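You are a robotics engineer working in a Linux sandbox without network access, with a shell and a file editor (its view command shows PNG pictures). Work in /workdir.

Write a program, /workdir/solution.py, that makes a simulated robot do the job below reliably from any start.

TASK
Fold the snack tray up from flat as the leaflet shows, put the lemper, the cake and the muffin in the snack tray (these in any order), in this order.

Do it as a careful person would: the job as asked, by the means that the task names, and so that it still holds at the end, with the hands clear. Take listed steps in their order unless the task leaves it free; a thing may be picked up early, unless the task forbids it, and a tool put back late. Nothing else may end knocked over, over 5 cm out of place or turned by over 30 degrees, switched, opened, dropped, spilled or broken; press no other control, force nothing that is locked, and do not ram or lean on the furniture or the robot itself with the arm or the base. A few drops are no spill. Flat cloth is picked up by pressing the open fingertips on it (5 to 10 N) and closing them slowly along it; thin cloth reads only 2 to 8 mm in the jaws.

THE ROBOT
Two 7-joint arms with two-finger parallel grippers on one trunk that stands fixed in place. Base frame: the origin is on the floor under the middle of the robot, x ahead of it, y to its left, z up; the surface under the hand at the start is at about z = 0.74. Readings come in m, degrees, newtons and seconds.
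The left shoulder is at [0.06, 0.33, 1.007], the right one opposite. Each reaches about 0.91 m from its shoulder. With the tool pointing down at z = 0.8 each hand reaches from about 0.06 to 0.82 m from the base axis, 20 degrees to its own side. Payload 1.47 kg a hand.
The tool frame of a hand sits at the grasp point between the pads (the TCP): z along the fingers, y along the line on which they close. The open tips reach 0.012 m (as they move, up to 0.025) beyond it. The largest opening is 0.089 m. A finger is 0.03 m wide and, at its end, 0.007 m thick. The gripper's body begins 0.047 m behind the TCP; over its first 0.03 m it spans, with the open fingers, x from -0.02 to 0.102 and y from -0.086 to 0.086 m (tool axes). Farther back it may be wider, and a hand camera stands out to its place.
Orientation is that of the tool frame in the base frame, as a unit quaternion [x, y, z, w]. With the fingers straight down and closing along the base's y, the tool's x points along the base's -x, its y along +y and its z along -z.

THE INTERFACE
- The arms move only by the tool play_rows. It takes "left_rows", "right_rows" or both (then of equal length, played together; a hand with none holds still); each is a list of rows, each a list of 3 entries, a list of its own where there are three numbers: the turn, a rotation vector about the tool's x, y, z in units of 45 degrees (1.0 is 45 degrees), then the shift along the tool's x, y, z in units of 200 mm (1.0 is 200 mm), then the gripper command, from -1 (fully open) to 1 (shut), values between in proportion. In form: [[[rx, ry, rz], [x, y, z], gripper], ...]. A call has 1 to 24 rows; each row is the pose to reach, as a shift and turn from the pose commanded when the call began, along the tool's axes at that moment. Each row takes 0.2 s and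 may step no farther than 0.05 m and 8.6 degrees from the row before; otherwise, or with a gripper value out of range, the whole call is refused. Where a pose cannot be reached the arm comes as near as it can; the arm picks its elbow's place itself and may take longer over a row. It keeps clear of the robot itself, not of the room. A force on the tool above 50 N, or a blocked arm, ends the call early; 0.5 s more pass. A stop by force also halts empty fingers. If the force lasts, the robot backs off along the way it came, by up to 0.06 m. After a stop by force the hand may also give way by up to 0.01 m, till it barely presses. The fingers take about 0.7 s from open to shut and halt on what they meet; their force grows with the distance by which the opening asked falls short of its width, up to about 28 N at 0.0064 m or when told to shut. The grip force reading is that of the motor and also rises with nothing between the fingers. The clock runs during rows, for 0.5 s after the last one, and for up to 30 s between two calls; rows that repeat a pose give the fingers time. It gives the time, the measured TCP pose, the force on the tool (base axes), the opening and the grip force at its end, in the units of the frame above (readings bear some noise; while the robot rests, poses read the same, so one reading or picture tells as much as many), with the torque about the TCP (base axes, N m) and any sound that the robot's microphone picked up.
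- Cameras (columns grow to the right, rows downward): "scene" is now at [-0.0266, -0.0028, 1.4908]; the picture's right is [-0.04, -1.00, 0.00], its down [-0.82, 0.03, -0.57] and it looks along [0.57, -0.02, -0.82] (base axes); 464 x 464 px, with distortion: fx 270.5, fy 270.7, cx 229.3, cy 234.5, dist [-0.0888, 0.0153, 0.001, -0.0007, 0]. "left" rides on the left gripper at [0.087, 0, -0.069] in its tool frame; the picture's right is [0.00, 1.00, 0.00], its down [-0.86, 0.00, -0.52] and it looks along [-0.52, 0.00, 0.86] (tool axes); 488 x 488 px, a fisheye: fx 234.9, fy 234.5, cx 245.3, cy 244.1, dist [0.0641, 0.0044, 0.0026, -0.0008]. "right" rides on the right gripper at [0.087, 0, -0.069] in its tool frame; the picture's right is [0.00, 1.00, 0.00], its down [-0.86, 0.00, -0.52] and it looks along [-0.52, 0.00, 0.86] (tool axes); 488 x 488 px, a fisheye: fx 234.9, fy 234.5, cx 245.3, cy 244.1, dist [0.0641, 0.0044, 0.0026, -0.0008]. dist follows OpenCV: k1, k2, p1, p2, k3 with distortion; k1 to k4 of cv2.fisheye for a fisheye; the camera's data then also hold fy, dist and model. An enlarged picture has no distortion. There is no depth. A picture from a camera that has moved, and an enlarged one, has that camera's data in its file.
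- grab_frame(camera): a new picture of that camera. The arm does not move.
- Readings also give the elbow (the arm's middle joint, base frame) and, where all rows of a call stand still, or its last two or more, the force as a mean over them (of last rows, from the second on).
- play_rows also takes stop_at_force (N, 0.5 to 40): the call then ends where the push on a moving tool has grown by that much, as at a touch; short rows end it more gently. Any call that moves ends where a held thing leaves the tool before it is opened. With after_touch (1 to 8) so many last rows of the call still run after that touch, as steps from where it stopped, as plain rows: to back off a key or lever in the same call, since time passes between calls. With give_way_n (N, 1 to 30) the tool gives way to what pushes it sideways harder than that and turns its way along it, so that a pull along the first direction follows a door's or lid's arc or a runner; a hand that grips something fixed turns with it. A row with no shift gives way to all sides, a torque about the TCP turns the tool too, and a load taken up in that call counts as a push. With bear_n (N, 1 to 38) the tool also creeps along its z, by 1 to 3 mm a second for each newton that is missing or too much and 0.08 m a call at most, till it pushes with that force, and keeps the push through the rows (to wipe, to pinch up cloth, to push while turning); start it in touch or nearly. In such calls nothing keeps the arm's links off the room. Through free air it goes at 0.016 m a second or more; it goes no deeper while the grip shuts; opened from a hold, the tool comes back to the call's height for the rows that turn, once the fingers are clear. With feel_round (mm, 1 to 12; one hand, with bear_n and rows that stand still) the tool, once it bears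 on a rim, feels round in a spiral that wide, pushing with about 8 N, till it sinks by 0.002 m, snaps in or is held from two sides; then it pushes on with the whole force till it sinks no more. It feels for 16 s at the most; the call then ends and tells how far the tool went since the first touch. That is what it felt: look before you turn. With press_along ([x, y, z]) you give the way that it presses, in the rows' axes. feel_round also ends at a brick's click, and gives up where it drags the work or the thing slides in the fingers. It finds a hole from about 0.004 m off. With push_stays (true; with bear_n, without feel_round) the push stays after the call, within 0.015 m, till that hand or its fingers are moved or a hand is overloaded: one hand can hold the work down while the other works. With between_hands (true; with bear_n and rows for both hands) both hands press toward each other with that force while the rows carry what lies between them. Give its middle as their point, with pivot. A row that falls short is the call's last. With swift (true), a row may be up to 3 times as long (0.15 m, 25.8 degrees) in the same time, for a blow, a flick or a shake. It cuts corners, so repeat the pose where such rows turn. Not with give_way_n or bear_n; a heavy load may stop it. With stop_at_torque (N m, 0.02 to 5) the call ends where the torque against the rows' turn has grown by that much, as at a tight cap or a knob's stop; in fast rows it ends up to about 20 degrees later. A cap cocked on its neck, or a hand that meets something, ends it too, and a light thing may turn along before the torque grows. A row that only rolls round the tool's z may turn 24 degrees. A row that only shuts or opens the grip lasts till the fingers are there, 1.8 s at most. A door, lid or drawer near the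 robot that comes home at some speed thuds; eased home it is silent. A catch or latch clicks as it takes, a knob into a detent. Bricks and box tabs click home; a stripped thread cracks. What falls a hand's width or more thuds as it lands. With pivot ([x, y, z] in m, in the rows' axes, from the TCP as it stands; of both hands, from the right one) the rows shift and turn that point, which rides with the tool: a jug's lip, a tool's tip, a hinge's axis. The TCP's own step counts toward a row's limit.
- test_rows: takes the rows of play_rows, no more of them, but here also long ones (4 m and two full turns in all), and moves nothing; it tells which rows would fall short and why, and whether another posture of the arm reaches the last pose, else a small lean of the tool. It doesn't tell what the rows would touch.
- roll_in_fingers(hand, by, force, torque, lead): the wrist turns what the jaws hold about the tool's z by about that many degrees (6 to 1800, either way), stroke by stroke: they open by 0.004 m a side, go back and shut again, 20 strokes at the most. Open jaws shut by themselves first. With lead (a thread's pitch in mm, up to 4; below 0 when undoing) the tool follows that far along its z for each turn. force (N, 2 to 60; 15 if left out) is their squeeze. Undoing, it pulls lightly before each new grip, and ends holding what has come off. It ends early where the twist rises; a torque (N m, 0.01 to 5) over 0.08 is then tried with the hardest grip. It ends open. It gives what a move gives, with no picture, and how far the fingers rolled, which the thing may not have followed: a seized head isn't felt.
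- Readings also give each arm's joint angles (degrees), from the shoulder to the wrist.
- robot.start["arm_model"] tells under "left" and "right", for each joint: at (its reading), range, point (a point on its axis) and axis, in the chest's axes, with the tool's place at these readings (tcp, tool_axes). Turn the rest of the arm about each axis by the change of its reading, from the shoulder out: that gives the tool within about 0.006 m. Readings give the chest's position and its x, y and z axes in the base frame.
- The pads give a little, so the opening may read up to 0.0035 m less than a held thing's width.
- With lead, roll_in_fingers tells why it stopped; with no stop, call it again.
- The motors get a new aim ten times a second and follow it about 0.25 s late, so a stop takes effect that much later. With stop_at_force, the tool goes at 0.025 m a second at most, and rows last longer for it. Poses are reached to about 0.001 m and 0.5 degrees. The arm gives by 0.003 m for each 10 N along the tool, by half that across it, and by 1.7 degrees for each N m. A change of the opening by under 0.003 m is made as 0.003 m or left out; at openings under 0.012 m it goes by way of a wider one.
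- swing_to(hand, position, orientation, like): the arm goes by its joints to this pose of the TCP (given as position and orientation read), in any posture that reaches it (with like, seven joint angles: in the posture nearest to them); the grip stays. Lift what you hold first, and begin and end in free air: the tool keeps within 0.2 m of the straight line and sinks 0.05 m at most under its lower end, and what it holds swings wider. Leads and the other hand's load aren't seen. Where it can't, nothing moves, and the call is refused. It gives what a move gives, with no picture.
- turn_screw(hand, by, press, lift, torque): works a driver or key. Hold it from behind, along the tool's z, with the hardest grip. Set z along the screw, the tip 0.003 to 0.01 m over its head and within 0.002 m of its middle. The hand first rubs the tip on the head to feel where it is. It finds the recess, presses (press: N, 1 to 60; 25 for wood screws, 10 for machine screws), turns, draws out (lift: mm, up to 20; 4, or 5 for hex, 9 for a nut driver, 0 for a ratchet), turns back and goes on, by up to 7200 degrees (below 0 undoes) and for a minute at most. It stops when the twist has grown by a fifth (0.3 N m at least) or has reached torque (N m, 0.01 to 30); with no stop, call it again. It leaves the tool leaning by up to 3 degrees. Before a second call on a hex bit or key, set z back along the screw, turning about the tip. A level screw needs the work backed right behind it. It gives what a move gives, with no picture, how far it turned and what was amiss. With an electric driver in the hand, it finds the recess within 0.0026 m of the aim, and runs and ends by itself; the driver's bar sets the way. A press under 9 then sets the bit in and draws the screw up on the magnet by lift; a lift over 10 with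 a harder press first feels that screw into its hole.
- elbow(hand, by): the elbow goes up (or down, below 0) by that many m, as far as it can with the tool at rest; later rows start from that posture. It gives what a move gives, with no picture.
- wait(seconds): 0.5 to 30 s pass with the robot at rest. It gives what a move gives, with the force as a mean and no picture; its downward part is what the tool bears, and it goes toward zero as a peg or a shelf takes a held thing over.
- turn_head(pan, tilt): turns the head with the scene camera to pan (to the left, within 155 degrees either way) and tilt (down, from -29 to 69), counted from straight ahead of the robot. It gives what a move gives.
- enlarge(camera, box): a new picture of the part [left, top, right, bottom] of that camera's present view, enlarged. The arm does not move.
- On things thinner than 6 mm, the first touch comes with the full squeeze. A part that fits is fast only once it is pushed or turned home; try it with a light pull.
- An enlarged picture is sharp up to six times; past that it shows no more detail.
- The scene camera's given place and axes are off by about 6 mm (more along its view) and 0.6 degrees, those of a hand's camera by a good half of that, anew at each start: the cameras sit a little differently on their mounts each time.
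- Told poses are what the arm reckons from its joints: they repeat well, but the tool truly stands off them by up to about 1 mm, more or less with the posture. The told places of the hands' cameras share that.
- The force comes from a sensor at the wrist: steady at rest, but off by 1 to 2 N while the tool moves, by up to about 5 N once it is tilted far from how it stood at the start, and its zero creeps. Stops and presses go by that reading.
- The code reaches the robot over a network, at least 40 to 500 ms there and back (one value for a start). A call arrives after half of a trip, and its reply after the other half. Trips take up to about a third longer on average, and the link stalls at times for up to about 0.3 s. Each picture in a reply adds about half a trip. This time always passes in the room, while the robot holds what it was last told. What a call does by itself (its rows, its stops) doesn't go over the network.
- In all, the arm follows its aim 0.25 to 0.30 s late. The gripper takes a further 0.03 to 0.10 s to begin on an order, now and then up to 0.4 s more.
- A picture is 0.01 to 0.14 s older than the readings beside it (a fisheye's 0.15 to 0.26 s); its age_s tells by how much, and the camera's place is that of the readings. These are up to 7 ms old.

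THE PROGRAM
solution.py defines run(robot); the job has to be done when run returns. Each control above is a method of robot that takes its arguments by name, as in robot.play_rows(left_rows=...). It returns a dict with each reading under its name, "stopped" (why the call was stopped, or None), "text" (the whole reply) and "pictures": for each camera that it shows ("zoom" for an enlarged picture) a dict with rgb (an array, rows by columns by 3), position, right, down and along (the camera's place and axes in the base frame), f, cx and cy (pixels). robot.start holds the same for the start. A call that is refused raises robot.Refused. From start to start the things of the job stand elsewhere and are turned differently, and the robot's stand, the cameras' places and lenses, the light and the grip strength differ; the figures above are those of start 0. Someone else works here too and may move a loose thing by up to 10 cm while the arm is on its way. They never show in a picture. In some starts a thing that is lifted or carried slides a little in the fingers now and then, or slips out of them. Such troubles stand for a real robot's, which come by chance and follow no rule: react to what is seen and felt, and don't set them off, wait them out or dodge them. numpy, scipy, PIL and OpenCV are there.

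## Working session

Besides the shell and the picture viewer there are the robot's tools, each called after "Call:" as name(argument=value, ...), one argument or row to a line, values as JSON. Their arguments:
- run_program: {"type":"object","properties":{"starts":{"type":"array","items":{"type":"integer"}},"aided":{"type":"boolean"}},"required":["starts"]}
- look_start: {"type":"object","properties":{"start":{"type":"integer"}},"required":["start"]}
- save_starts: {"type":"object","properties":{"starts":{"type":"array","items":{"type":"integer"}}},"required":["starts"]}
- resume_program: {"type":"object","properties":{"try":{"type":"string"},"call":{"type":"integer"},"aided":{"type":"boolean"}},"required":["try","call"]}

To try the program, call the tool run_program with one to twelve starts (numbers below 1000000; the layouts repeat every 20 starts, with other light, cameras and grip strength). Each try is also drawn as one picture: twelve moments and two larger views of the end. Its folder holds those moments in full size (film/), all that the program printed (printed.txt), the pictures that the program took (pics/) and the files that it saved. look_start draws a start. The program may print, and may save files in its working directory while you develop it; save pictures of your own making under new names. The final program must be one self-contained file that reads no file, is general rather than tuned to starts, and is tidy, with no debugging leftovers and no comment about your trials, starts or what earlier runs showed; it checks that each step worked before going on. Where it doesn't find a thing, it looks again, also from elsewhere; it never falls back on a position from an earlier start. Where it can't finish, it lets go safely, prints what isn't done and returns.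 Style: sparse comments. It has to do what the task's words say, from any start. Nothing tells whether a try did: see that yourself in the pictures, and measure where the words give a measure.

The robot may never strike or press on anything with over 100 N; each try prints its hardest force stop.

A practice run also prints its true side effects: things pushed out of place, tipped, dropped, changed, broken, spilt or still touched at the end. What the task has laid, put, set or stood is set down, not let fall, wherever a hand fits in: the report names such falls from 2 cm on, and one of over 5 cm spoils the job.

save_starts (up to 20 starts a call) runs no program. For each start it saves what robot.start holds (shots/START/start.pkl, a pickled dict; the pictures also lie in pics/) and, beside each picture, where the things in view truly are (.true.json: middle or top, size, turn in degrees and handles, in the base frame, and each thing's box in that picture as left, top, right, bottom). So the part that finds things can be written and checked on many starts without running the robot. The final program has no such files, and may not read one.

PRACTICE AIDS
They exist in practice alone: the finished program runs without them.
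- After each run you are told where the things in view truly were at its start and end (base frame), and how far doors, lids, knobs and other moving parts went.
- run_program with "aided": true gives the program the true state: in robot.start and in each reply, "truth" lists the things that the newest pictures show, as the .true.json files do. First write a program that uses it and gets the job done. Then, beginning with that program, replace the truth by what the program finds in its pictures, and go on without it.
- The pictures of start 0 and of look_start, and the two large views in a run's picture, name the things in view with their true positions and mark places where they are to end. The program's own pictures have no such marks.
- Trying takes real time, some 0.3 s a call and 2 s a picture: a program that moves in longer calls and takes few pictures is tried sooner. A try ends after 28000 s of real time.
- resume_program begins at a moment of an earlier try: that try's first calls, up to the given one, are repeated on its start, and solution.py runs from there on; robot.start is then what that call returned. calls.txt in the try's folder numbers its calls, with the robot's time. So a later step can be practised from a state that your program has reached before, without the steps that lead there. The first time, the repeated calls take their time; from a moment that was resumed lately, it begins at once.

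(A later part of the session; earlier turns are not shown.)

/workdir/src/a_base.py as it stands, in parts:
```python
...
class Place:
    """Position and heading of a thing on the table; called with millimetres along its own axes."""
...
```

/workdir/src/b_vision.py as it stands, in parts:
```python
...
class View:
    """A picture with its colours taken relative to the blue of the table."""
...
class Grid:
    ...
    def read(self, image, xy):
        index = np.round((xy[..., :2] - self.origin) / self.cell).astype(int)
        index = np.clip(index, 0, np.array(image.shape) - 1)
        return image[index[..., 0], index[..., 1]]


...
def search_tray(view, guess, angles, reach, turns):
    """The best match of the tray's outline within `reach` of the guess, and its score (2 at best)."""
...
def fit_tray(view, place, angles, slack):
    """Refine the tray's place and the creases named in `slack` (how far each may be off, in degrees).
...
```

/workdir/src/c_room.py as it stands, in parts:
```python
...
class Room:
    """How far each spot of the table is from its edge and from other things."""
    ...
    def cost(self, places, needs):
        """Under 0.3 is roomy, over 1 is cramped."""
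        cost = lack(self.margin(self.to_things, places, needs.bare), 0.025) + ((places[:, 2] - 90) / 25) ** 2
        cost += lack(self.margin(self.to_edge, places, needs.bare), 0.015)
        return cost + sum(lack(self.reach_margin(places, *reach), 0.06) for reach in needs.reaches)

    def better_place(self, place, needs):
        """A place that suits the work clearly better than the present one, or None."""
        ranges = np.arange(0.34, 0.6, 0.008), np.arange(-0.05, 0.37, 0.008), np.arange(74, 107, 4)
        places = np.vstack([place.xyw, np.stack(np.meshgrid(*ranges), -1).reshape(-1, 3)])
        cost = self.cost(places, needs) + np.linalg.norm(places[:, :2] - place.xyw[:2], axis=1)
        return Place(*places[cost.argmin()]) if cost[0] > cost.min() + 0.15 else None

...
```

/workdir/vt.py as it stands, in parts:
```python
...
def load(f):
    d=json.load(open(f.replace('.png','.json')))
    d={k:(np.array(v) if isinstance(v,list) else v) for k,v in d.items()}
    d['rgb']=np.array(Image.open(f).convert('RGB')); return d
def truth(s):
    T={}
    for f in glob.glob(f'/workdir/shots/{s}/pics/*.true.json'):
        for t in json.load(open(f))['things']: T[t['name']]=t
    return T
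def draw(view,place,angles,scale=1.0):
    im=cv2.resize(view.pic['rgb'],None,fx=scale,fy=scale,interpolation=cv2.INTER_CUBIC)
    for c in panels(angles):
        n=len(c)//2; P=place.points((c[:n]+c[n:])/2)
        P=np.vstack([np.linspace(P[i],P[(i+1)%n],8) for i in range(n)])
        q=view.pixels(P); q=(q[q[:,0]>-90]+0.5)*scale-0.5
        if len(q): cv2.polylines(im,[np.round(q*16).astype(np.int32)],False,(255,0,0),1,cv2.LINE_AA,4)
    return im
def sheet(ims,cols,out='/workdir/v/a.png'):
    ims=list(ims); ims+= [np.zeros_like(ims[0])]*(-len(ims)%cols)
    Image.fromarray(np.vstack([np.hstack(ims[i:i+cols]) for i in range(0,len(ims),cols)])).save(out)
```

```bash
cd /workdir && for r in 028 029 030; do echo "== $r"; sed -n '/^def run/,$p' runs/${r}_start18/solution.py | cut -c1-240; done; cat runs/029_start18/printed.txt | cut -c1-190 | head -60; head -c 1500 runs/037_start18/calls.txt
```

```text
== 028
def run(robot):
    b = Bot(robot); h='right'; s=1; b.g['left']=1.0; b.g[h]=gcmd(0.035)
    T = true_tray(b); o = T.v * s; m = T.u * side(h)
    f = Flap(b, h, T(0.0, s * 0.0565, 0.0015) + m * 0.015, o, m, 0.035)
    def pr():
        L=b.last; print(L['time_s'], L['left_position'], L['left_force'], L['left_moment'], L['left_joint angles'], L['left_gripper_width'], L['left_grip_force']); print('      ', L['right_position'], L['right_force'], L['right_joint angles
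    pr()
    for d in (4, 5, 5, 6, 8):
        carry(f, 16, (d,), None); pr()
        if b.last['stopped']: print(b.last['text']); break
    robot.grab_frame(camera='scene')
== 029
def run(robot):
    b = Bot(robot)
    long_wall(b, 1, 'back wall', 'right'); angles(b)
    long_wall(b, -1, 'front wall', 'left'); angles(b)
    ears(b, 'left'); park(b, 'left', true_tray(b)); unpin(b, 'right')
    ears(b, 'right'); robot.grab_frame(camera='right')
    f = end_lift(b, 'right'); angles(b)
== 030
def run(robot):
    b = Bot(robot); h='left'; s=1; b.g['right']=1.0; b.g[h]=1.0
    T = true_tray(b); m = T.u * side(h); R = frame(-UP, m); name='right back ear'
    at = lambda a, c, z=12: tipped(T(0, s * (56.5 - c) / 1000, z / 1000) + m * (94.5 + a) / 1000, R) + (1.0,)
    def pr():
        p,Rr=b.pose(h); d=p+Rr[:,2]*0.0242-T.c
        print(b.last['time_s'], f"a={d@m*1000-94.5:.1f} c={56.5-s*d@T.v*1000:.1f} z={d[2]*1000:.1f}", b.last['left_force'], b.last['left_joint angles'], [b.T['snack tray '+n]['now'] for n in (name,'back wall','right outer wall')], b.T['snac
    pr(); robot.grab_frame(camera='left')
    for w in [(35,-39),(42, -20), (45,-12),(48, -5), (48,0),(48,4),(48, 10), (35, 24)]:
        b.go(h, at(*w), step=0.008); pr()
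        if w==(48,-5): robot.grab_frame(camera='left')
        if b.last['stopped']: break
    robot.grab_frame(camera='left')
carry lat=-0.5 tip=[47.3 -0.5] F=[15.4  2.8] w=0.0385 [-0.0] [0.428, 0.115, 0.741] 94.0 0 H [8.7, 1.0, 31.1] 
carry lat=-2.2 tip=[47.   0.8] F=[15.2 -0.5] w=0.0385 [1.5] [0.428, 0.115, 0.741] 94.0 0 H [8.5, 1.1, 31.1] 
carry lat=0.6 tip=[46.8  3.4] F=[15.9 -0.8] w=0.0385 [4.3] [0.428, 0.115, 0.741] 94.0 0 H [8.7, 1.1, 31.3] 
carry lat=-0.8 tip=[46.5  7.9] F=[15.6 -1.1] w=0.0385 [10.2] [0.428, 0.115, 0.741] 94.0 0 H [8.5, 1.0, 31.5] 
carry lat=0.9 tip=[45.3 11.4] F=[16.7 -1.5] w=0.0388 [14.3] [0.428, 0.115, 0.741] 94.0 0 H [8.8, 1.0, 31.1] 
carried tip=[29.4 36.5] F=[13.1  8.3] w=0.0381 [50.2] [0.428, 0.115, 0.741] 94.0 0 H [8.5, 1.4, 31.6] 
rel tip=[51.  26.1] F=[-0.2 -0.2] w=0.0353 [21.5] [0.428, 0.115, 0.741] 94.0 0 H [8.2, 1.1, 31.7] 
gap 0.00399357771417249
over tip=[-33.3  25. ] F=[8.7 8.9] w=0.0 [141.7, -13.0, -13.0] [0.428, 0.115] 
bear 16 tip=[-36.7  20.4] F=[10.2 11.2] w=0.0 [150.0, -39.3, -39.3] [0.428, 0.115] 
bear 24 tip=[-40.   13.3] F=[15.1 23.3] w=0.0 [161.3, -78.9, -78.9] [0.428, 0.115] 
bear 28 tip=[-40.2  13.1] F=[17.3 28.5] w=0.0 [161.6, -78.9, -78.9] [0.428, 0.115] 
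released tip=[17.1 66.8] F=[-0.4  0.1] w=0.0 [91.4, -41.5, -41.5] [0.428, 0.115] 
 t=67.2 gap=8 [0.428, 0.115, 0.741] 94.0 0 bw=91 fw=0 lbe=-42 lfe=0 liw=-0 low=0 lwt=-0 rbe=-42 rfe=0 row=0 rwt=-0
carry lat=-0.2 tip=[47.6  4.8] F=[15.4 -0.3] w=0.0381 [5.8] [0.429, 0.117, 0.741] 94.0 0 H [-9.7, -2.7, 33.5] 
carry lat=-0.3 tip=[46.6  8.2] F=[15.8  0.4] w=0.0381 [9.8] [0.429, 0.117, 0.741] 94.0 0 H [-9.7, -2.7, 33.5] 
carry lat=-0.4 tip=[46.  11.2] F=[16.2 -0.9] w=0.0381 [13.4] [0.429, 0.117, 0.741] 94.0 0 H [-9.7, -2.6, 33.5] 
carry lat=1.0 tip=[45.1 14.9] F=[16.2 -0.6] w=0.0381 [17.8] [0.429, 0.117, 0.741] 94.0 0 H [-9.6, -2.6, 33.3] 
carry lat=-0.2 tip=[43.2 19.9] F=[15.7  1.4] w=0.0381 [23.8] [0.429, 0.117, 0.741] 94.0 0 H [-9.7, -2.7, 33.5] 
carried tip=[26.5 39.6] F=[13.1 10.5] w=0.0371 [54.0] [0.429, 0.117, 0.741] 94.0 0 H [-9.4, -2.4, 33.2] 
rel tip=[47.4 18.4] F=[0.  0.5] w=0.0347 [24.0] [0.429, 0.117, 0.741] 94.0 0 H [-9.1, -2.3, 33.0] 
gap 0.0009757524295376759
over tip=[-30.8  27. ] F=[6.8 7.8] w=0.0 [138.6, -6.6, -6.6] [0.429, 0.117] 
bear 16 tip=[-33.9  22.9] F=[ 5.2 13.9] w=0.0 [145.5, -24.3, -24.3] [0.429, 0.117] 
bear 24 tip=[-38.2  15.4] F=[ 4.1 17.6] w=0.0 [158.9, -69.0, -69.0] [0.429, 0.117] 
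bear 28 tip=[-38.8  13.7] F=[ 2.2 27.4] w=0.0 [161.2, -78.9, -78.9] [0.429, 0.117] 
released tip=[13.2 63.9] F=[0.2 0.3] w=0.0 [90.4, -39.9, -39.9] [0.429, 0.117] 
 t=134.7 gap=10 [0.428, 0.116, 0.741] 94.0 0 bw=91 fw=90 lbe=-42 lfe=-40 low=0 lwt=-0 rbe=-42 rfe=-40 riw=-0 row=0 rwt=-0
posture right [63.5, 27.1, -20.5, 120.9, 56.4, 30.8, 83.5] [ 35.  25.   9. 123.  37.  22.  96.]
   STOPPED stopped in row 12 (left hand): the force on the tool passed its limit at 50 N (the readings are from after the stop); the commanded pose is now the measured one
right back ear -14.6 [0.5, 0.1, 0.6]
 t=161.8 gap=52 [0.453, 0.112, 0.741] 76.0 0 bw=91 fw=90 lbe=-42 lfe=-40 liw=-0 low=0 lwt=-0 rbe=-15 riw=-0 row=0 rwt=-0
right front ear -39.8 [0.2, 0.0, 0.8]
 t=172.7 gap=52 [0.453, 0.112, 0.741] 76.0 0 bw=91 fw=90 lbe=-42 lfe=-40 liw=-0 low=0 lwt=-0 rbe=-15 riw=-0 row=0 rwt=-0
left back ear 150.5 [0.3, -1.0, -0.2]
 t=198.7 gap=50 [0.459, 0.117, 0.741] 76.0 0 bw=84 fw=90 lbe=76 lfe=-40 liw=-0 low=0 lwt=-0 rbe=-15 rfe=-40 row=0 rwt=-0
left front ear 148.7 [-0.9, -0.1, 0.0]
 t=208.9 gap=50 [0.459, 0.118, 0.741] 76.0 0 bw=84 fw=84 lbe=76 lfe=75 liw=-0 low=0 lwt=-0 rbe=-15 rfe=-40 row=0 rwt=-0
press tip=[49.  -0.4] F=[8.1 4. ] w=0.0315 [0.0, -0.0, -0.0, 75.7, 75.3] [0.459, 0.118, 0.741] 76.0 0 H [-1.1, -2.8, 28.1] 
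carried tip=[29.3 38.4] F=[6.1 4.3] w=0.0311 [-0.0, 17.2, 35.5, 75.7, 75.3] [0.459, 0.118] 
rel tip=[58.5 28. ] F=[-0.5 -0.4] w=0.0301 [0.6, 3.0, 12.4, 75.7, 75.3] [0.459, 0.118, 0.741] 76.0 0 H [-1.6, -1.8, 28.6] 
hook tip=[107.8   5.4] F=[-0.7 -0.3] w=0.0301 [0.6, 3.0, 12.4, 75.7, 75.3] [0.459, 0.118, 0.741] 76.0 0 H [-1.4, -1.9, 28.5] 
 t=230.7 gap=113 [0.459, 0.118, 0.741] 76.0 0 bw=84 fw=84 lbe=76 lfe=75 liw=12 low=1 lwt=3 rbe=-15 rfe=-40 row=0 rwt=-0
1 5.5 s play_rows
2 7.7 s play_rows
3 9.3 s play_rows
4 11.1 s play_rows
5 12.9 s play_rows
6 14.1 s play_rows
7 19.6 s play_rows
8 24.9 s play_rows
9 26.1 s play_rows
10 27.7 s play_rows
11 29.5 s play_rows
12 31.6 s play_rows
13 33.2 s play_rows
14 34.8 s play_rows
15 36.5 s play_rows
16 38.1 s play_rows
17 39.7 s play_rows
18 41.3 s play_rows
19 42.9 s play_rows
20 45.7 s play_rows
21 46.9 s play_rows
22 47.7 s play_rows
23 49.1 s play_rows
24 54.3 s play_rows
25 55.9 s play_rows
26 57.5 s play_rows
27 59.1 s play_rows
28 62.1 s play_rows
29 63.3 s play_rows
30 64.7 s play_rows
31 65.9 s play_rows
32 67.2 s play_rows
33 68.8 s play_rows
34 74.3 s play_rows
35 79.8 s play_rows
36 82.4 s play_rows
37 83.3 s play_rows
38 85.1 s play_rows
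39 86.5 s play_rows
40 87.7 s play_rows
41 93.3 s play_rows
42 94.8 s play_rows
43 96.6 s play_rows
44 98.2 s play_rows
45 100.3 s play_rows
46 101.9 s play_rows
47 103.5 s play_rows
48 105.1 s play_rows
49 106.7 s play_rows
50 108.3 s play_rows
51 109.9 s play_rows
52 112.9 s play_rows
53 113.9 s play_rows
54 114.7 s play_rows
55 116.1 s play_rows
56 121.3 s play_rows
57 122.9 s play_rows
58 124.5 s play_rows
59 126.1 s play_rows
60 129.9 s play_rows
61 131.1 s play_rows
62 132.1 s play_rows
63 133.3 s play_rows
64 134.7 s play_rows
65 135.9 s play_rows
66 136.7 s play_rows
67 142.2 s play_rows
68 147.6 s play_rows
69 148.6 s play_rows
70 149.9 s play_rows
71 151.7 s play_rows
72 153.3 s play_rows
73 157.3 s play_rows
74 162.6 s play_rows
75
```

View /workdir/runs/037_start18/film.png

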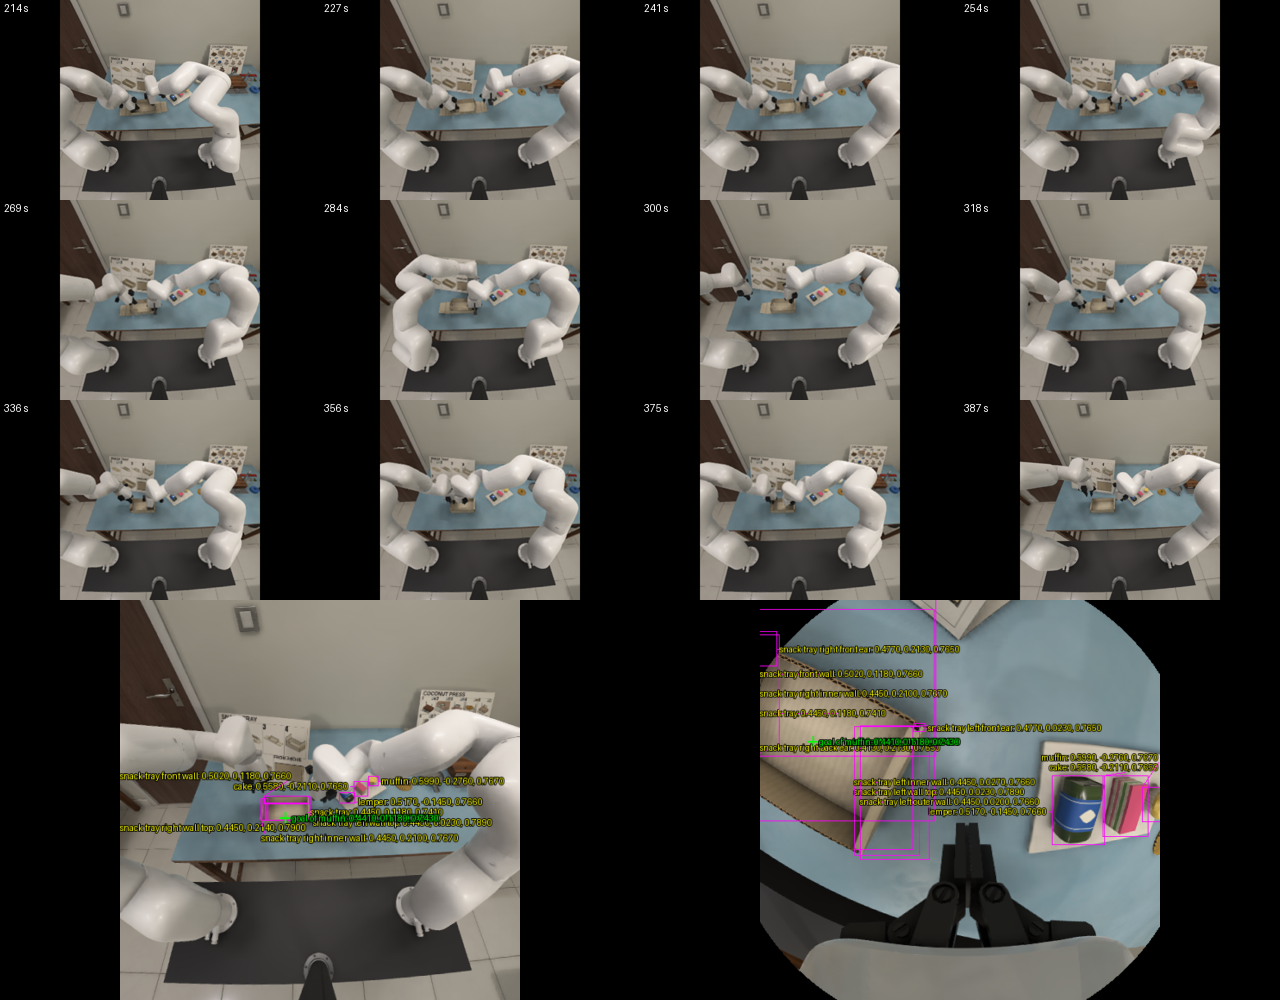

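```bash
cd /workdir && cat runs/031_start18/printed.txt | cut -c1-200 | head -14; python3 - <<'E'
import pickle
s=pickle.load(open('shots/0/start.pkl','rb'))
print([k for k in s]); m=s['arm_model']['right']; print(m['range'], m['at'])
print(s['pictures']['scene'].keys())
E
cat shots/0/pics/*scene.true.json | python3 -c "
import json,sys
d=json.load(sys.stdin)
for t in d['things']: print({k:v for k,v in t.items() if k!='box'})" | cut -c1-250; nproc
```

```text
posture right [62.6, 26.5, -19.6, 120.7, 55.8, 30.6, 83.8] [ 35.  25.   9. 123.  37.  22.  96.]
right back ear 150.5 [0.9, 0.4, 0.9]
 t=165.0 gap=52 [0.43, 0.117, 0.741] 94.0 0 bw=84 fw=90 lbe=-42 lfe=-40 low=0 lwt=-0 rbe=76 rfe=-40 riw=-0 row=0 rwt=-0
right front ear 147.7 [-0.4, 0.7, 0.5]
 t=175.9 gap=52 [0.43, 0.117, 0.741] 94.0 0 bw=84 fw=84 lbe=-42 lfe=-40 low=0 lwt=-0 rbe=76 rfe=75 riw=-0 row=0 rwt=-0
left back ear 153.0 [0.6, -0.6, -0.2]
 t=205.2 gap=51 [0.43, 0.117, 0.741] 94.0 0 bw=85 fw=84 lbe=77 lfe=-40 liw=-0 low=0 lwt=-0 rbe=76 rfe=75 row=0 rwt=-0
left front ear 145.1 [-0.6, -1.3, -0.5]
 t=216.1 gap=51 [0.43, 0.117, 0.741] 94.0 0 bw=85 fw=85 lbe=77 lfe=74 liw=-0 low=0 lwt=-0 rbe=76 rfe=75 row=0 rwt=-0
press tip=[48.2 -0.3] F=[9.  3.3] w=0.0315 [0.0, -0.0, -0.0, 77.2, 73.5] [0.43, 0.117, 0.741] 94.0 0 H [-0.2, -2.3, 28.8] 
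carried tip=[28.2 38.7] F=[6.3 4.4] w=0.0311 [-0.0, 17.8, 35.8, 77.2, 73.4] [0.43, 0.118] 
rel tip=[58.3 27.3] F=[-0.4 -0.4] w=0.0301 [0.8, 3.7, 12.6, 77.2, 73.4] [0.43, 0.118, 0.741] 94.0 0 H [-1.0, -1.3, 30.3] 
hook tip=[108.2   4.9] F=[-0.  -0.4] w=0.0301 [0.8, 3.7, 12.6, 77.2, 73.4] [0.43, 0.118, 0.741] 94.0 0 H [1.0, -1.5, 26.0] 
 t=238.4 gap=114 [0.43, 0.118, 0.741] 94.0 0 bw=85 fw=85 lbe=77 lfe=73 liw=13 low=1 lwt=4 rbe=76 rfe=75 row=0 rwt=-0
['stopped', 'text', 'time_s', 'left_position', 'left_orientation', 'left_force', 'left_moment', 'left_gripper_width', 'left_grip_force', 'left_joint angles', 'left_elbow', 'right_position', 'right_orientation', 'right_force', 'right_moment', 'right_gripper_width', 'right_grip_force', 'right_joint angles', 'right_elbow', 'chest position', 'chest axes', 'head pan, tilt', 'pictures', 'arm_model']
[[-175.0, 175.0], [-116.0, 118.0], [-175.0, 175.0], [-3.0, 181.0], [-175.0, 175.0], [-95.0, 178.0], [-175.0, 175.0]] [-64.33, -37.78, 50.15, 123.45, 28.25, 83.84, 155.82]
dict_keys(['position', 'right', 'down', 'along', 'f', 'cx', 'cy', 'fy', 'dist', 'model', 'age_s', 'rgb'])
{'name': 'snack tray', 'centre': [0.48, 0.072, 0.741], 'size': [0.196, 0.113, 0.003], 'yaw': 112.0, 'tilt': 0, 'foot_top_z': [0.74, 0.743]}
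{'name': 'lemper', 'centre': [0.573, -0.264, 0.766], 'size': [0.038, 0.06, 0.034], 'yaw': 174.0, 'tilt': 0, 'foot_top_z': [0.749, 0.783]}
{'name': 'snack tray inside', 'top': [0.477, 0.071, 0.743], 'size': [0.152, 0.086], 'yaw': 112.0}
{'name': 'cake', 'centre': [0.495, -0.259, 0.765], 'size': [0.06, 0.03, 0.032], 'yaw': 89.0, 'tilt': 0, 'foot_top_z': [0.749, 0.78]}
{'name': 'muffin', 'centre': [0.418, -0.253, 0.767], 'size': [0.044, 0.043, 0.036], 'yaw': 86.0, 'tilt': 0, 'foot_top_z': [0.749, 0.785]}
{'name': 'snack tray back wall', 'centre': [0.406, 0.041, 0.741], 'moves': 'turns', 'axis': [-0.38, 0.92, 0.0], 'pivot': [0.428, 0.051, 0.741], 'now': -0.0, 'shut_open': [90.0, 0.0]}
{'name': 'snack tray right outer wall', 'centre': [0.434, 0.186, 0.741], 'moves': 'turns', 'axis': [0.92, 0.38, 0.0], 'pivot': [0.443, 0.163, 0.741], 'now': 0.0, 'shut_open': [90.0, 0.0]}
{'name': 'snack tray front wall', 'centre': [0.555, 0.103, 0.741], 'moves': 'turns', 'axis': [0.38, -0.92, 0.0], 'pivot': [0.533, 0.094, 0.741], 'now': -0.0, 'shut_open': [90.0, 0.0]}
{'name': 'snack tray right back ear', 'centre': [0.361, 0.152, 0.741], 'handles': [[0.358, 0.172, 0.741]], 'moves': 'turns', 'axis': [0.92, 0.38, 0.0], 'pivot': [0.369, 0.129, 0.741], 'now': -0.0, 'shut_open': [90.0, 0.0]}
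{'name': 'snack tray right wall top', 'centre': [0.423, 0.211, 0.741], 'moves': 'turns', 'axis': [0.92, 0.38, 0.0], 'pivot': [0.424, 0.208, 0.741], 'now': -0.0, 'shut_open': [90.0, 0.0]}
{'name': 'snack tray right front ear', 'centre': [0.508, 0.213, 0.741], 'handles': [[0.497, 0.23, 0.741]], 'moves': 'turns', 'axis': [0.92, 0.38, 0.0], 'pivot': [0.519, 0.191, 0.741], 'now': 0.0, 'shut_open': [90.0, 0.0]}
{'name': 'snack tray right inner wall', 'centre': [0.413, 0.236, 0.741], 'handles': [[0.407, 0.25, 0.741]], 'moves': 'turns', 'axis': [0.92, 0.38, 0.0], 'pivot': [0.422, 0.214, 0.741], 'now': -0.0, 'shut_open': [90.0, 0.0]}
{'name': 'snack tray left outer wall', 'centre': [0.527, -0.041, 0.741], 'moves': 'turns', 'axis': [-0.92, -0.38, 0.0], 'pivot': [0.518, -0.019, 0.741], 'now': 0.0, 'shut_open': [90.0, 0.0]}
{'name': 'snack tray left back ear', 'centre': [0.453, -0.068, 0.741], 'handles': [[0.464, -0.085, 0.741]], 'moves': 'turns', 'axis': [-0.92, -0.38, 0.0], 'pivot': [0.441, -0.046, 0.741], 'now': 0.0, 'shut_open': [90.0, 0.0]}
{'name': 'snack tray left front ear', 'centre': [0.599, -0.008, 0.741], 'handles': [[0.603, -0.028, 0.741]], 'moves': 'turns', 'axis': [-0.92, -0.38, 0.0], 'pivot': [0.592, 0.016, 0.741], 'now': -0.0, 'shut_open': [90.0, 0.0]}
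{'name': 'snack tray left wall top', 'centre': [0.537, -0.066, 0.741], 'moves': 'turns', 'axis': [-0.92, -0.38, 0.0], 'pivot': [0.536, -0.063, 0.741], 'now': -0.0, 'shut_open': [90.0, 0.0]}
2
```

```bash
cd /workdir && cat > t.py <<'E'
exec(open('vt.py').read())
ims=[]
sh={'left':np.array([0.06,0.33,1.0]),'right':np.array([0.06,-0.33,1.0])}
for s in range(20):
    T=truth(s); t=T['snack tray']; v=View(load(glob.glob(f'shots/{s}/pics/*scene.png')[0]))
    t0=time.time()
    p,sc=search_tray(v,Place(0.5,0.12,90),FLAT,(0.2,0.3),range(-45,46,5)); p,_,ag=fit_tray(v,p,FLAT,{})
    room=Room(v,p,FLAT,sh); g=room.better_place(p,WHOLE_BLANK)
    print(s,t['centre'][:2],t['yaw'],'seen',np.round(p.xyw,3),round(sc,2),round(ag,2),'cost',np.round(room.cost(p.xyw[None],WHOLE_BLANK),2),'->',None if g is None else (np.round(g.xyw,3),np.round(room.cost(g.xyw[None],WHOLE_BLANK),2)), [ (n[0],T[n]['centre'][:2]) for n in ('lemper','cake','muffin') if n in T], round(time.time()-t0,1))
    im=draw(v,p,FLAT)
    if g is not None:
        v.pic['rgb']=im; im=draw(v,g,FLAT)
    ims.append(im[110:350,40:424])
sheet(ims,4)
E
python3 t.py
```

```text
0 [0.48, 0.072] 112.0 seen [  0.471   0.062 112.486] 1.69 1.0 cost [3.13] -> (array([ 0.404,  0.078, 90.   ]), array([0.01])) [('l', [0.573, -0.264]), ('c', [0.495, -0.259]), ('m', [0.418, -0.253])] 0.5
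1 [0.442, 0.268] -75.0 seen [  0.436   0.277 104.269] 1.78 0.99 cost [7.96] -> (array([ 0.348,  0.31 , 78.   ]), array([0.72])) [('l', [0.334, -0.109]), ('c', [0.41, -0.092]), ('m', [0.485, -0.075])] 0.4
2 [0.448, 0.285] -84.0 seen [ 0.447  0.275 96.11 ] 1.8 0.99 cost [5.78] -> (array([ 0.404,  0.27 , 82.   ]), array([0.19])) [('l', [0.508, 0.004]), ('c', [0.452, -0.05]), ('m', [0.396, -0.103])] 0.4
3 [0.452, 0.145] -63.0 seen [  0.448   0.152 117.671] 1.69 1.0 cost [3.81] -> (array([ 0.452,  0.206, 90.   ]), array([0.])) [('l', [0.375, -0.201]), ('c', [0.445, -0.166]), ('m', [0.514, -0.132])] 0.4
4 [0.558, 0.193] -71.0 seen [  0.557   0.201 109.335] 1.76 0.94 cost [8.74] -> (array([ 0.476,  0.198, 90.   ]), array([0.])) [('l', [0.663, -0.093]), ('c', [0.593, -0.128]), ('m', [0.524, -0.163])] 0.4
5 [0.473, 0.256] 66.0 seen [ 0.477  0.255 66.951] 1.65 0.91 cost [10.5] -> (array([ 0.42 ,  0.254, 86.   ]), array([0.07])) [('l', [0.574, -0.153]), ('c', [0.576, -0.075]), ('m', [0.577, 0.002])] 0.4
6 [0.473, 0.249] 29.0 seen [ 0.464  0.252 37.22 ] 0.79 0.25 cost [6.74] -> (array([ 0.444,  0.246, 86.   ]), array([0.19])) [('l', [0.651, -0.121]), ('c', [0.578, -0.094]), ('m', [0.505, -0.068])] 0.4
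7 [0.459, 0.085] -104.0 seen [ 0.456  0.1   76.281] 1.73 0.93 cost [2.63] -> (array([ 0.436,  0.11 , 90.   ]), array([0.])) [('l', [0.451, -0.269]), ('c', [0.529, -0.278]), ('m', [0.605, -0.286])] 0.4
8 [0.387, 0.126] -123.0 seen [ 0.383  0.132 58.234] 1.55 0.85 cost [9.71] -> (array([ 0.38 ,  0.294, 82.   ]), array([0.42])) [('l', [0.397, -0.174]), ('c', [0.47, -0.202]), ('m', [0.542, -0.229])] 0.4
9 [0.575, 0.287] 132.0 seen [  0.59    0.297 131.302] 1.46 0.72 cost [26.71] -> (array([ 0.46,  0.23, 90.  ]), array([0.02])) [('l', [0.534, -0.196]), ('c', [0.468, -0.154]), ('m', [0.402, -0.113])] 0.4
10 [0.627, 0.088] -79.0 seen [  0.628   0.083 100.798] 1.49 0.68 cost [19.42] -> (array([ 0.492,  0.118, 90.   ]), array([0.06])) [('l', [0.601, -0.211]), ('c', [0.672, -0.244]), ('m', [0.741, -0.278])] 0.4
11 [0.48, 0.211] 33.0 seen [ 0.481  0.213 34.154] 0.93 0.9 cost [15.72] -> (array([ 0.476,  0.206, 90.   ]), array([0.])) [('l', [0.585, -0.124]), ('c', [0.622, -0.193]), ('m', [0.658, -0.261])] 0.4
12 [0.372, 0.129] -141.0 seen [ 0.381  0.131 39.377] 1.2 0.87 cost [8.57] -> (array([ 0.428,  0.23 , 90.   ]), array([0.1])) [('l', [0.348, -0.107]), ('c', [0.397, -0.167]), ('m', [0.446, -0.227])] 0.4
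13 [0.474, 0.124] -105.0 seen [ 0.472  0.128 75.168] 1.79 0.98 cost [1.61] -> (array([ 0.444,  0.158, 90.   ]), array([0.])) [('l', [0.638, -0.244]), ('c', [0.572, -0.202]), ('m', [0.507, -0.161])] 0.5
14 [0.455, 0.299] -89.0 seen [ 0.463  0.302 90.808] 1.8 0.98 cost [1.77] -> (array([ 0.428,  0.246, 86.   ]), array([0.04])) [('l', [0.469, -0.061]), ('c', [0.534, -0.105]), ('m', [0.598, -0.147])] 0.4
15 [0.466, 0.274] -85.0 seen [ 0.476  0.289 94.951] 1.76 0.88 cost [3.52] -> (array([ 0.444,  0.23 , 90.   ]), array([0.])) [('l', [0.485, -0.25]), ('c', [0.487, -0.172]), ('m', [0.489, -0.095])] 0.4
16 [0.464, 0.262] 85.0 seen [ 0.473  0.262 84.189] 1.78 0.99 cost [2.6] -> (array([ 0.436,  0.238, 90.   ]), array([0.02])) [('l', [0.616, -0.05]), ('c', [0.556, -0.1]), ('m', [0.497, -0.15])] 0.4
17 [0.389, 0.193] 106.0 seen [  0.396   0.209 106.252] 1.74 0.98 cost [2.] -> (array([ 0.428,  0.238, 86.   ]), array([0.04])) [('l', [0.484, -0.169]), ('c', [0.448, -0.238]), ('m', [0.413, -0.306])] 0.4
18 [0.427, 0.116] 94.0 seen [ 0.442  0.111 94.046] 1.79 0.99 cost [0.72] -> (array([ 0.428,  0.118, 90.   ]), array([0.])) [('l', [0.517, -0.145]), ('c', [0.558, -0.211]), ('m', [0.599, -0.276])] 0.5
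19 [0.466, 0.257] -61.0 seen [  0.475   0.258 119.542] 1.79 0.97 cost [5.68] -> (array([ 0.444,  0.31 , 82.   ]), array([1.62])) [('l', [0.403, -0.128]), ('c', [0.442, -0.061]), ('m', [0.48, 0.006])] 0.4
```

View /workdir/v/a.png

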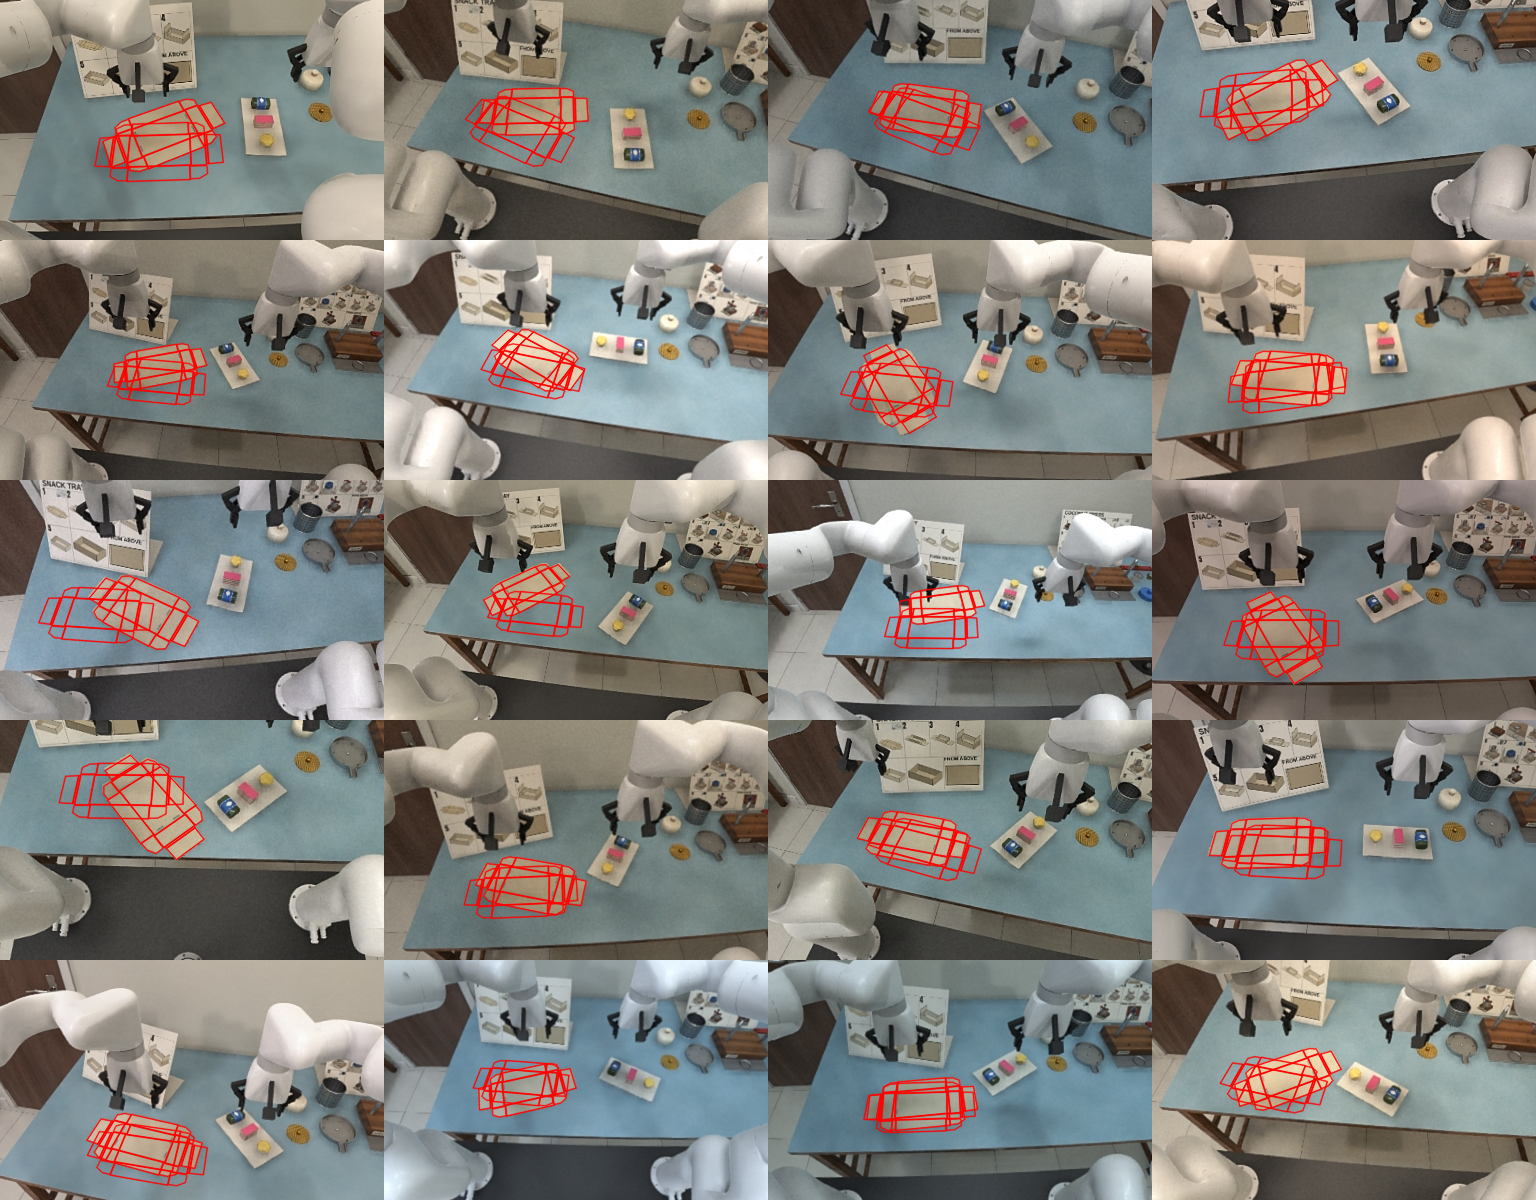

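```bash
cd /workdir && grep -rh "short" runs/*/printed.txt | cut -c1-420 | sort | uniq | head -8; grep -rho "stopped in row[^(]*([a-z ]*): [^;]*" runs/*/printed.txt | sed 's/[0-9.]\+/N/g' | cut -c1-150 | sort | uniq -c | sort -rn | head -12
```

```text
   got [-0.0012  0.1017  0.0004] 1.0 None ['right hand out of reach, approached as far as the arm can: row 19 (row 19: the arm would meet the other arm; short by 0.01 m and 0.0 degrees)', "right joints allow a turn about the tool's z of: [160.0, -30.0]"] [-3.0, -19.1, 1.0]
   got [-0.0345  0.081  -0.0124] 14.3 None ['right hand out of reach, approached as far as the arm can: row 19 (row 19: joint 1, 7 at its end (1 is at the shoulder); short by 0.011 m and 1.0 degrees)', "right joints allow a turn about the tool's z of: [350.0, 0.0]"] [-0.6, -14.7, 0.3]
   got [-0.0348  0.0784 -0.0132] 14.1 None ['right hand out of reach, approached as far as the arm can: row 2 (row 2: joint 1, 7 at its end (1 is at the shoulder); short by 0.011 m and 0.0 degrees)', "right joints allow a turn about the tool's z of: [350.0, 0.0]"] [-0.5, -13.6, 1.4]
   got [-0.0458  0.0123 -0.014 ] 16.4 stopped in row 13 (left hand): the force on the tool passed its limit at 51 N (the readings are from after the stop) (hand on the other arm); the commanded pose is now the measured one ['right hand out of reach, approached as far as the arm can: row 12 (row 12: the arm would meet the other arm; short by 0.004 m and 0.0 degrees)', "right joints allow a turn about the tool's z of: 
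   got [-0.049   0.013  -0.0168] 30.9 None ['right hand out of reach, approached as far as the arm can: row 2 (row 2: joint 7 at its end (1 is at the shoulder); short by 0.011 m and 0.0 degrees)', "right joints allow a turn about the tool's z of: [350.0, 0.0]"] [0.0, 0.4, 0.0]
back 0 0 right hand would fall short: row 19, 20, 21, 22, 23, 24 (row 19: joint 1, 7 at its end (1 is at the shoulder); short by 0.011 m and 1.0 degrees; no clear posture reaches the last pose from here; it does with the tool turned by [13.0, 8.0, -1.0] degrees about the base axes)
back 20 0 right hand would fall short: row 2, 3, 4, 5, 6, 7, 8, 9, 10, 11, 12, 13, 14, 15, 16, 17, 18, 19, 20, 21, 22, 23, 24 (row 2: joint 1, 7 at its end (1 is at the shoulder); short by 0.011 m and 0.0 degrees; no clear posture reaches the last pose from here)
back 20 20 right hand would fall short: row 12, 13, 14, 15, 16, 17, 18, 19, 20, 21, 22, 23, 24 (row 12: the arm would meet the other arm; short by 0.004 m and 0.0 degrees; no clear posture reaches the last pose from here)
     13 stopped in row N (left hand): the force on the tool passed its limit at N N (the readings are from after the stop)
     12 stopped in row N (right hand): the held thing left the tool
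      8 stopped in row N (left hand): the held thing left the tool
      7 stopped in row N (right hand): the force on the tool changed by as much as was asked
      7 stopped in row N (left hand): the force on the tool changed by as much as was asked
      3 stopped in row N (right hand): the force on the tool passed its limit at N N (the readings are from after the stop)
      3 stopped in row N (left hand): the force on the tool passed its limit at N N (the readings are from after the stop) (hand on the other arm)
```

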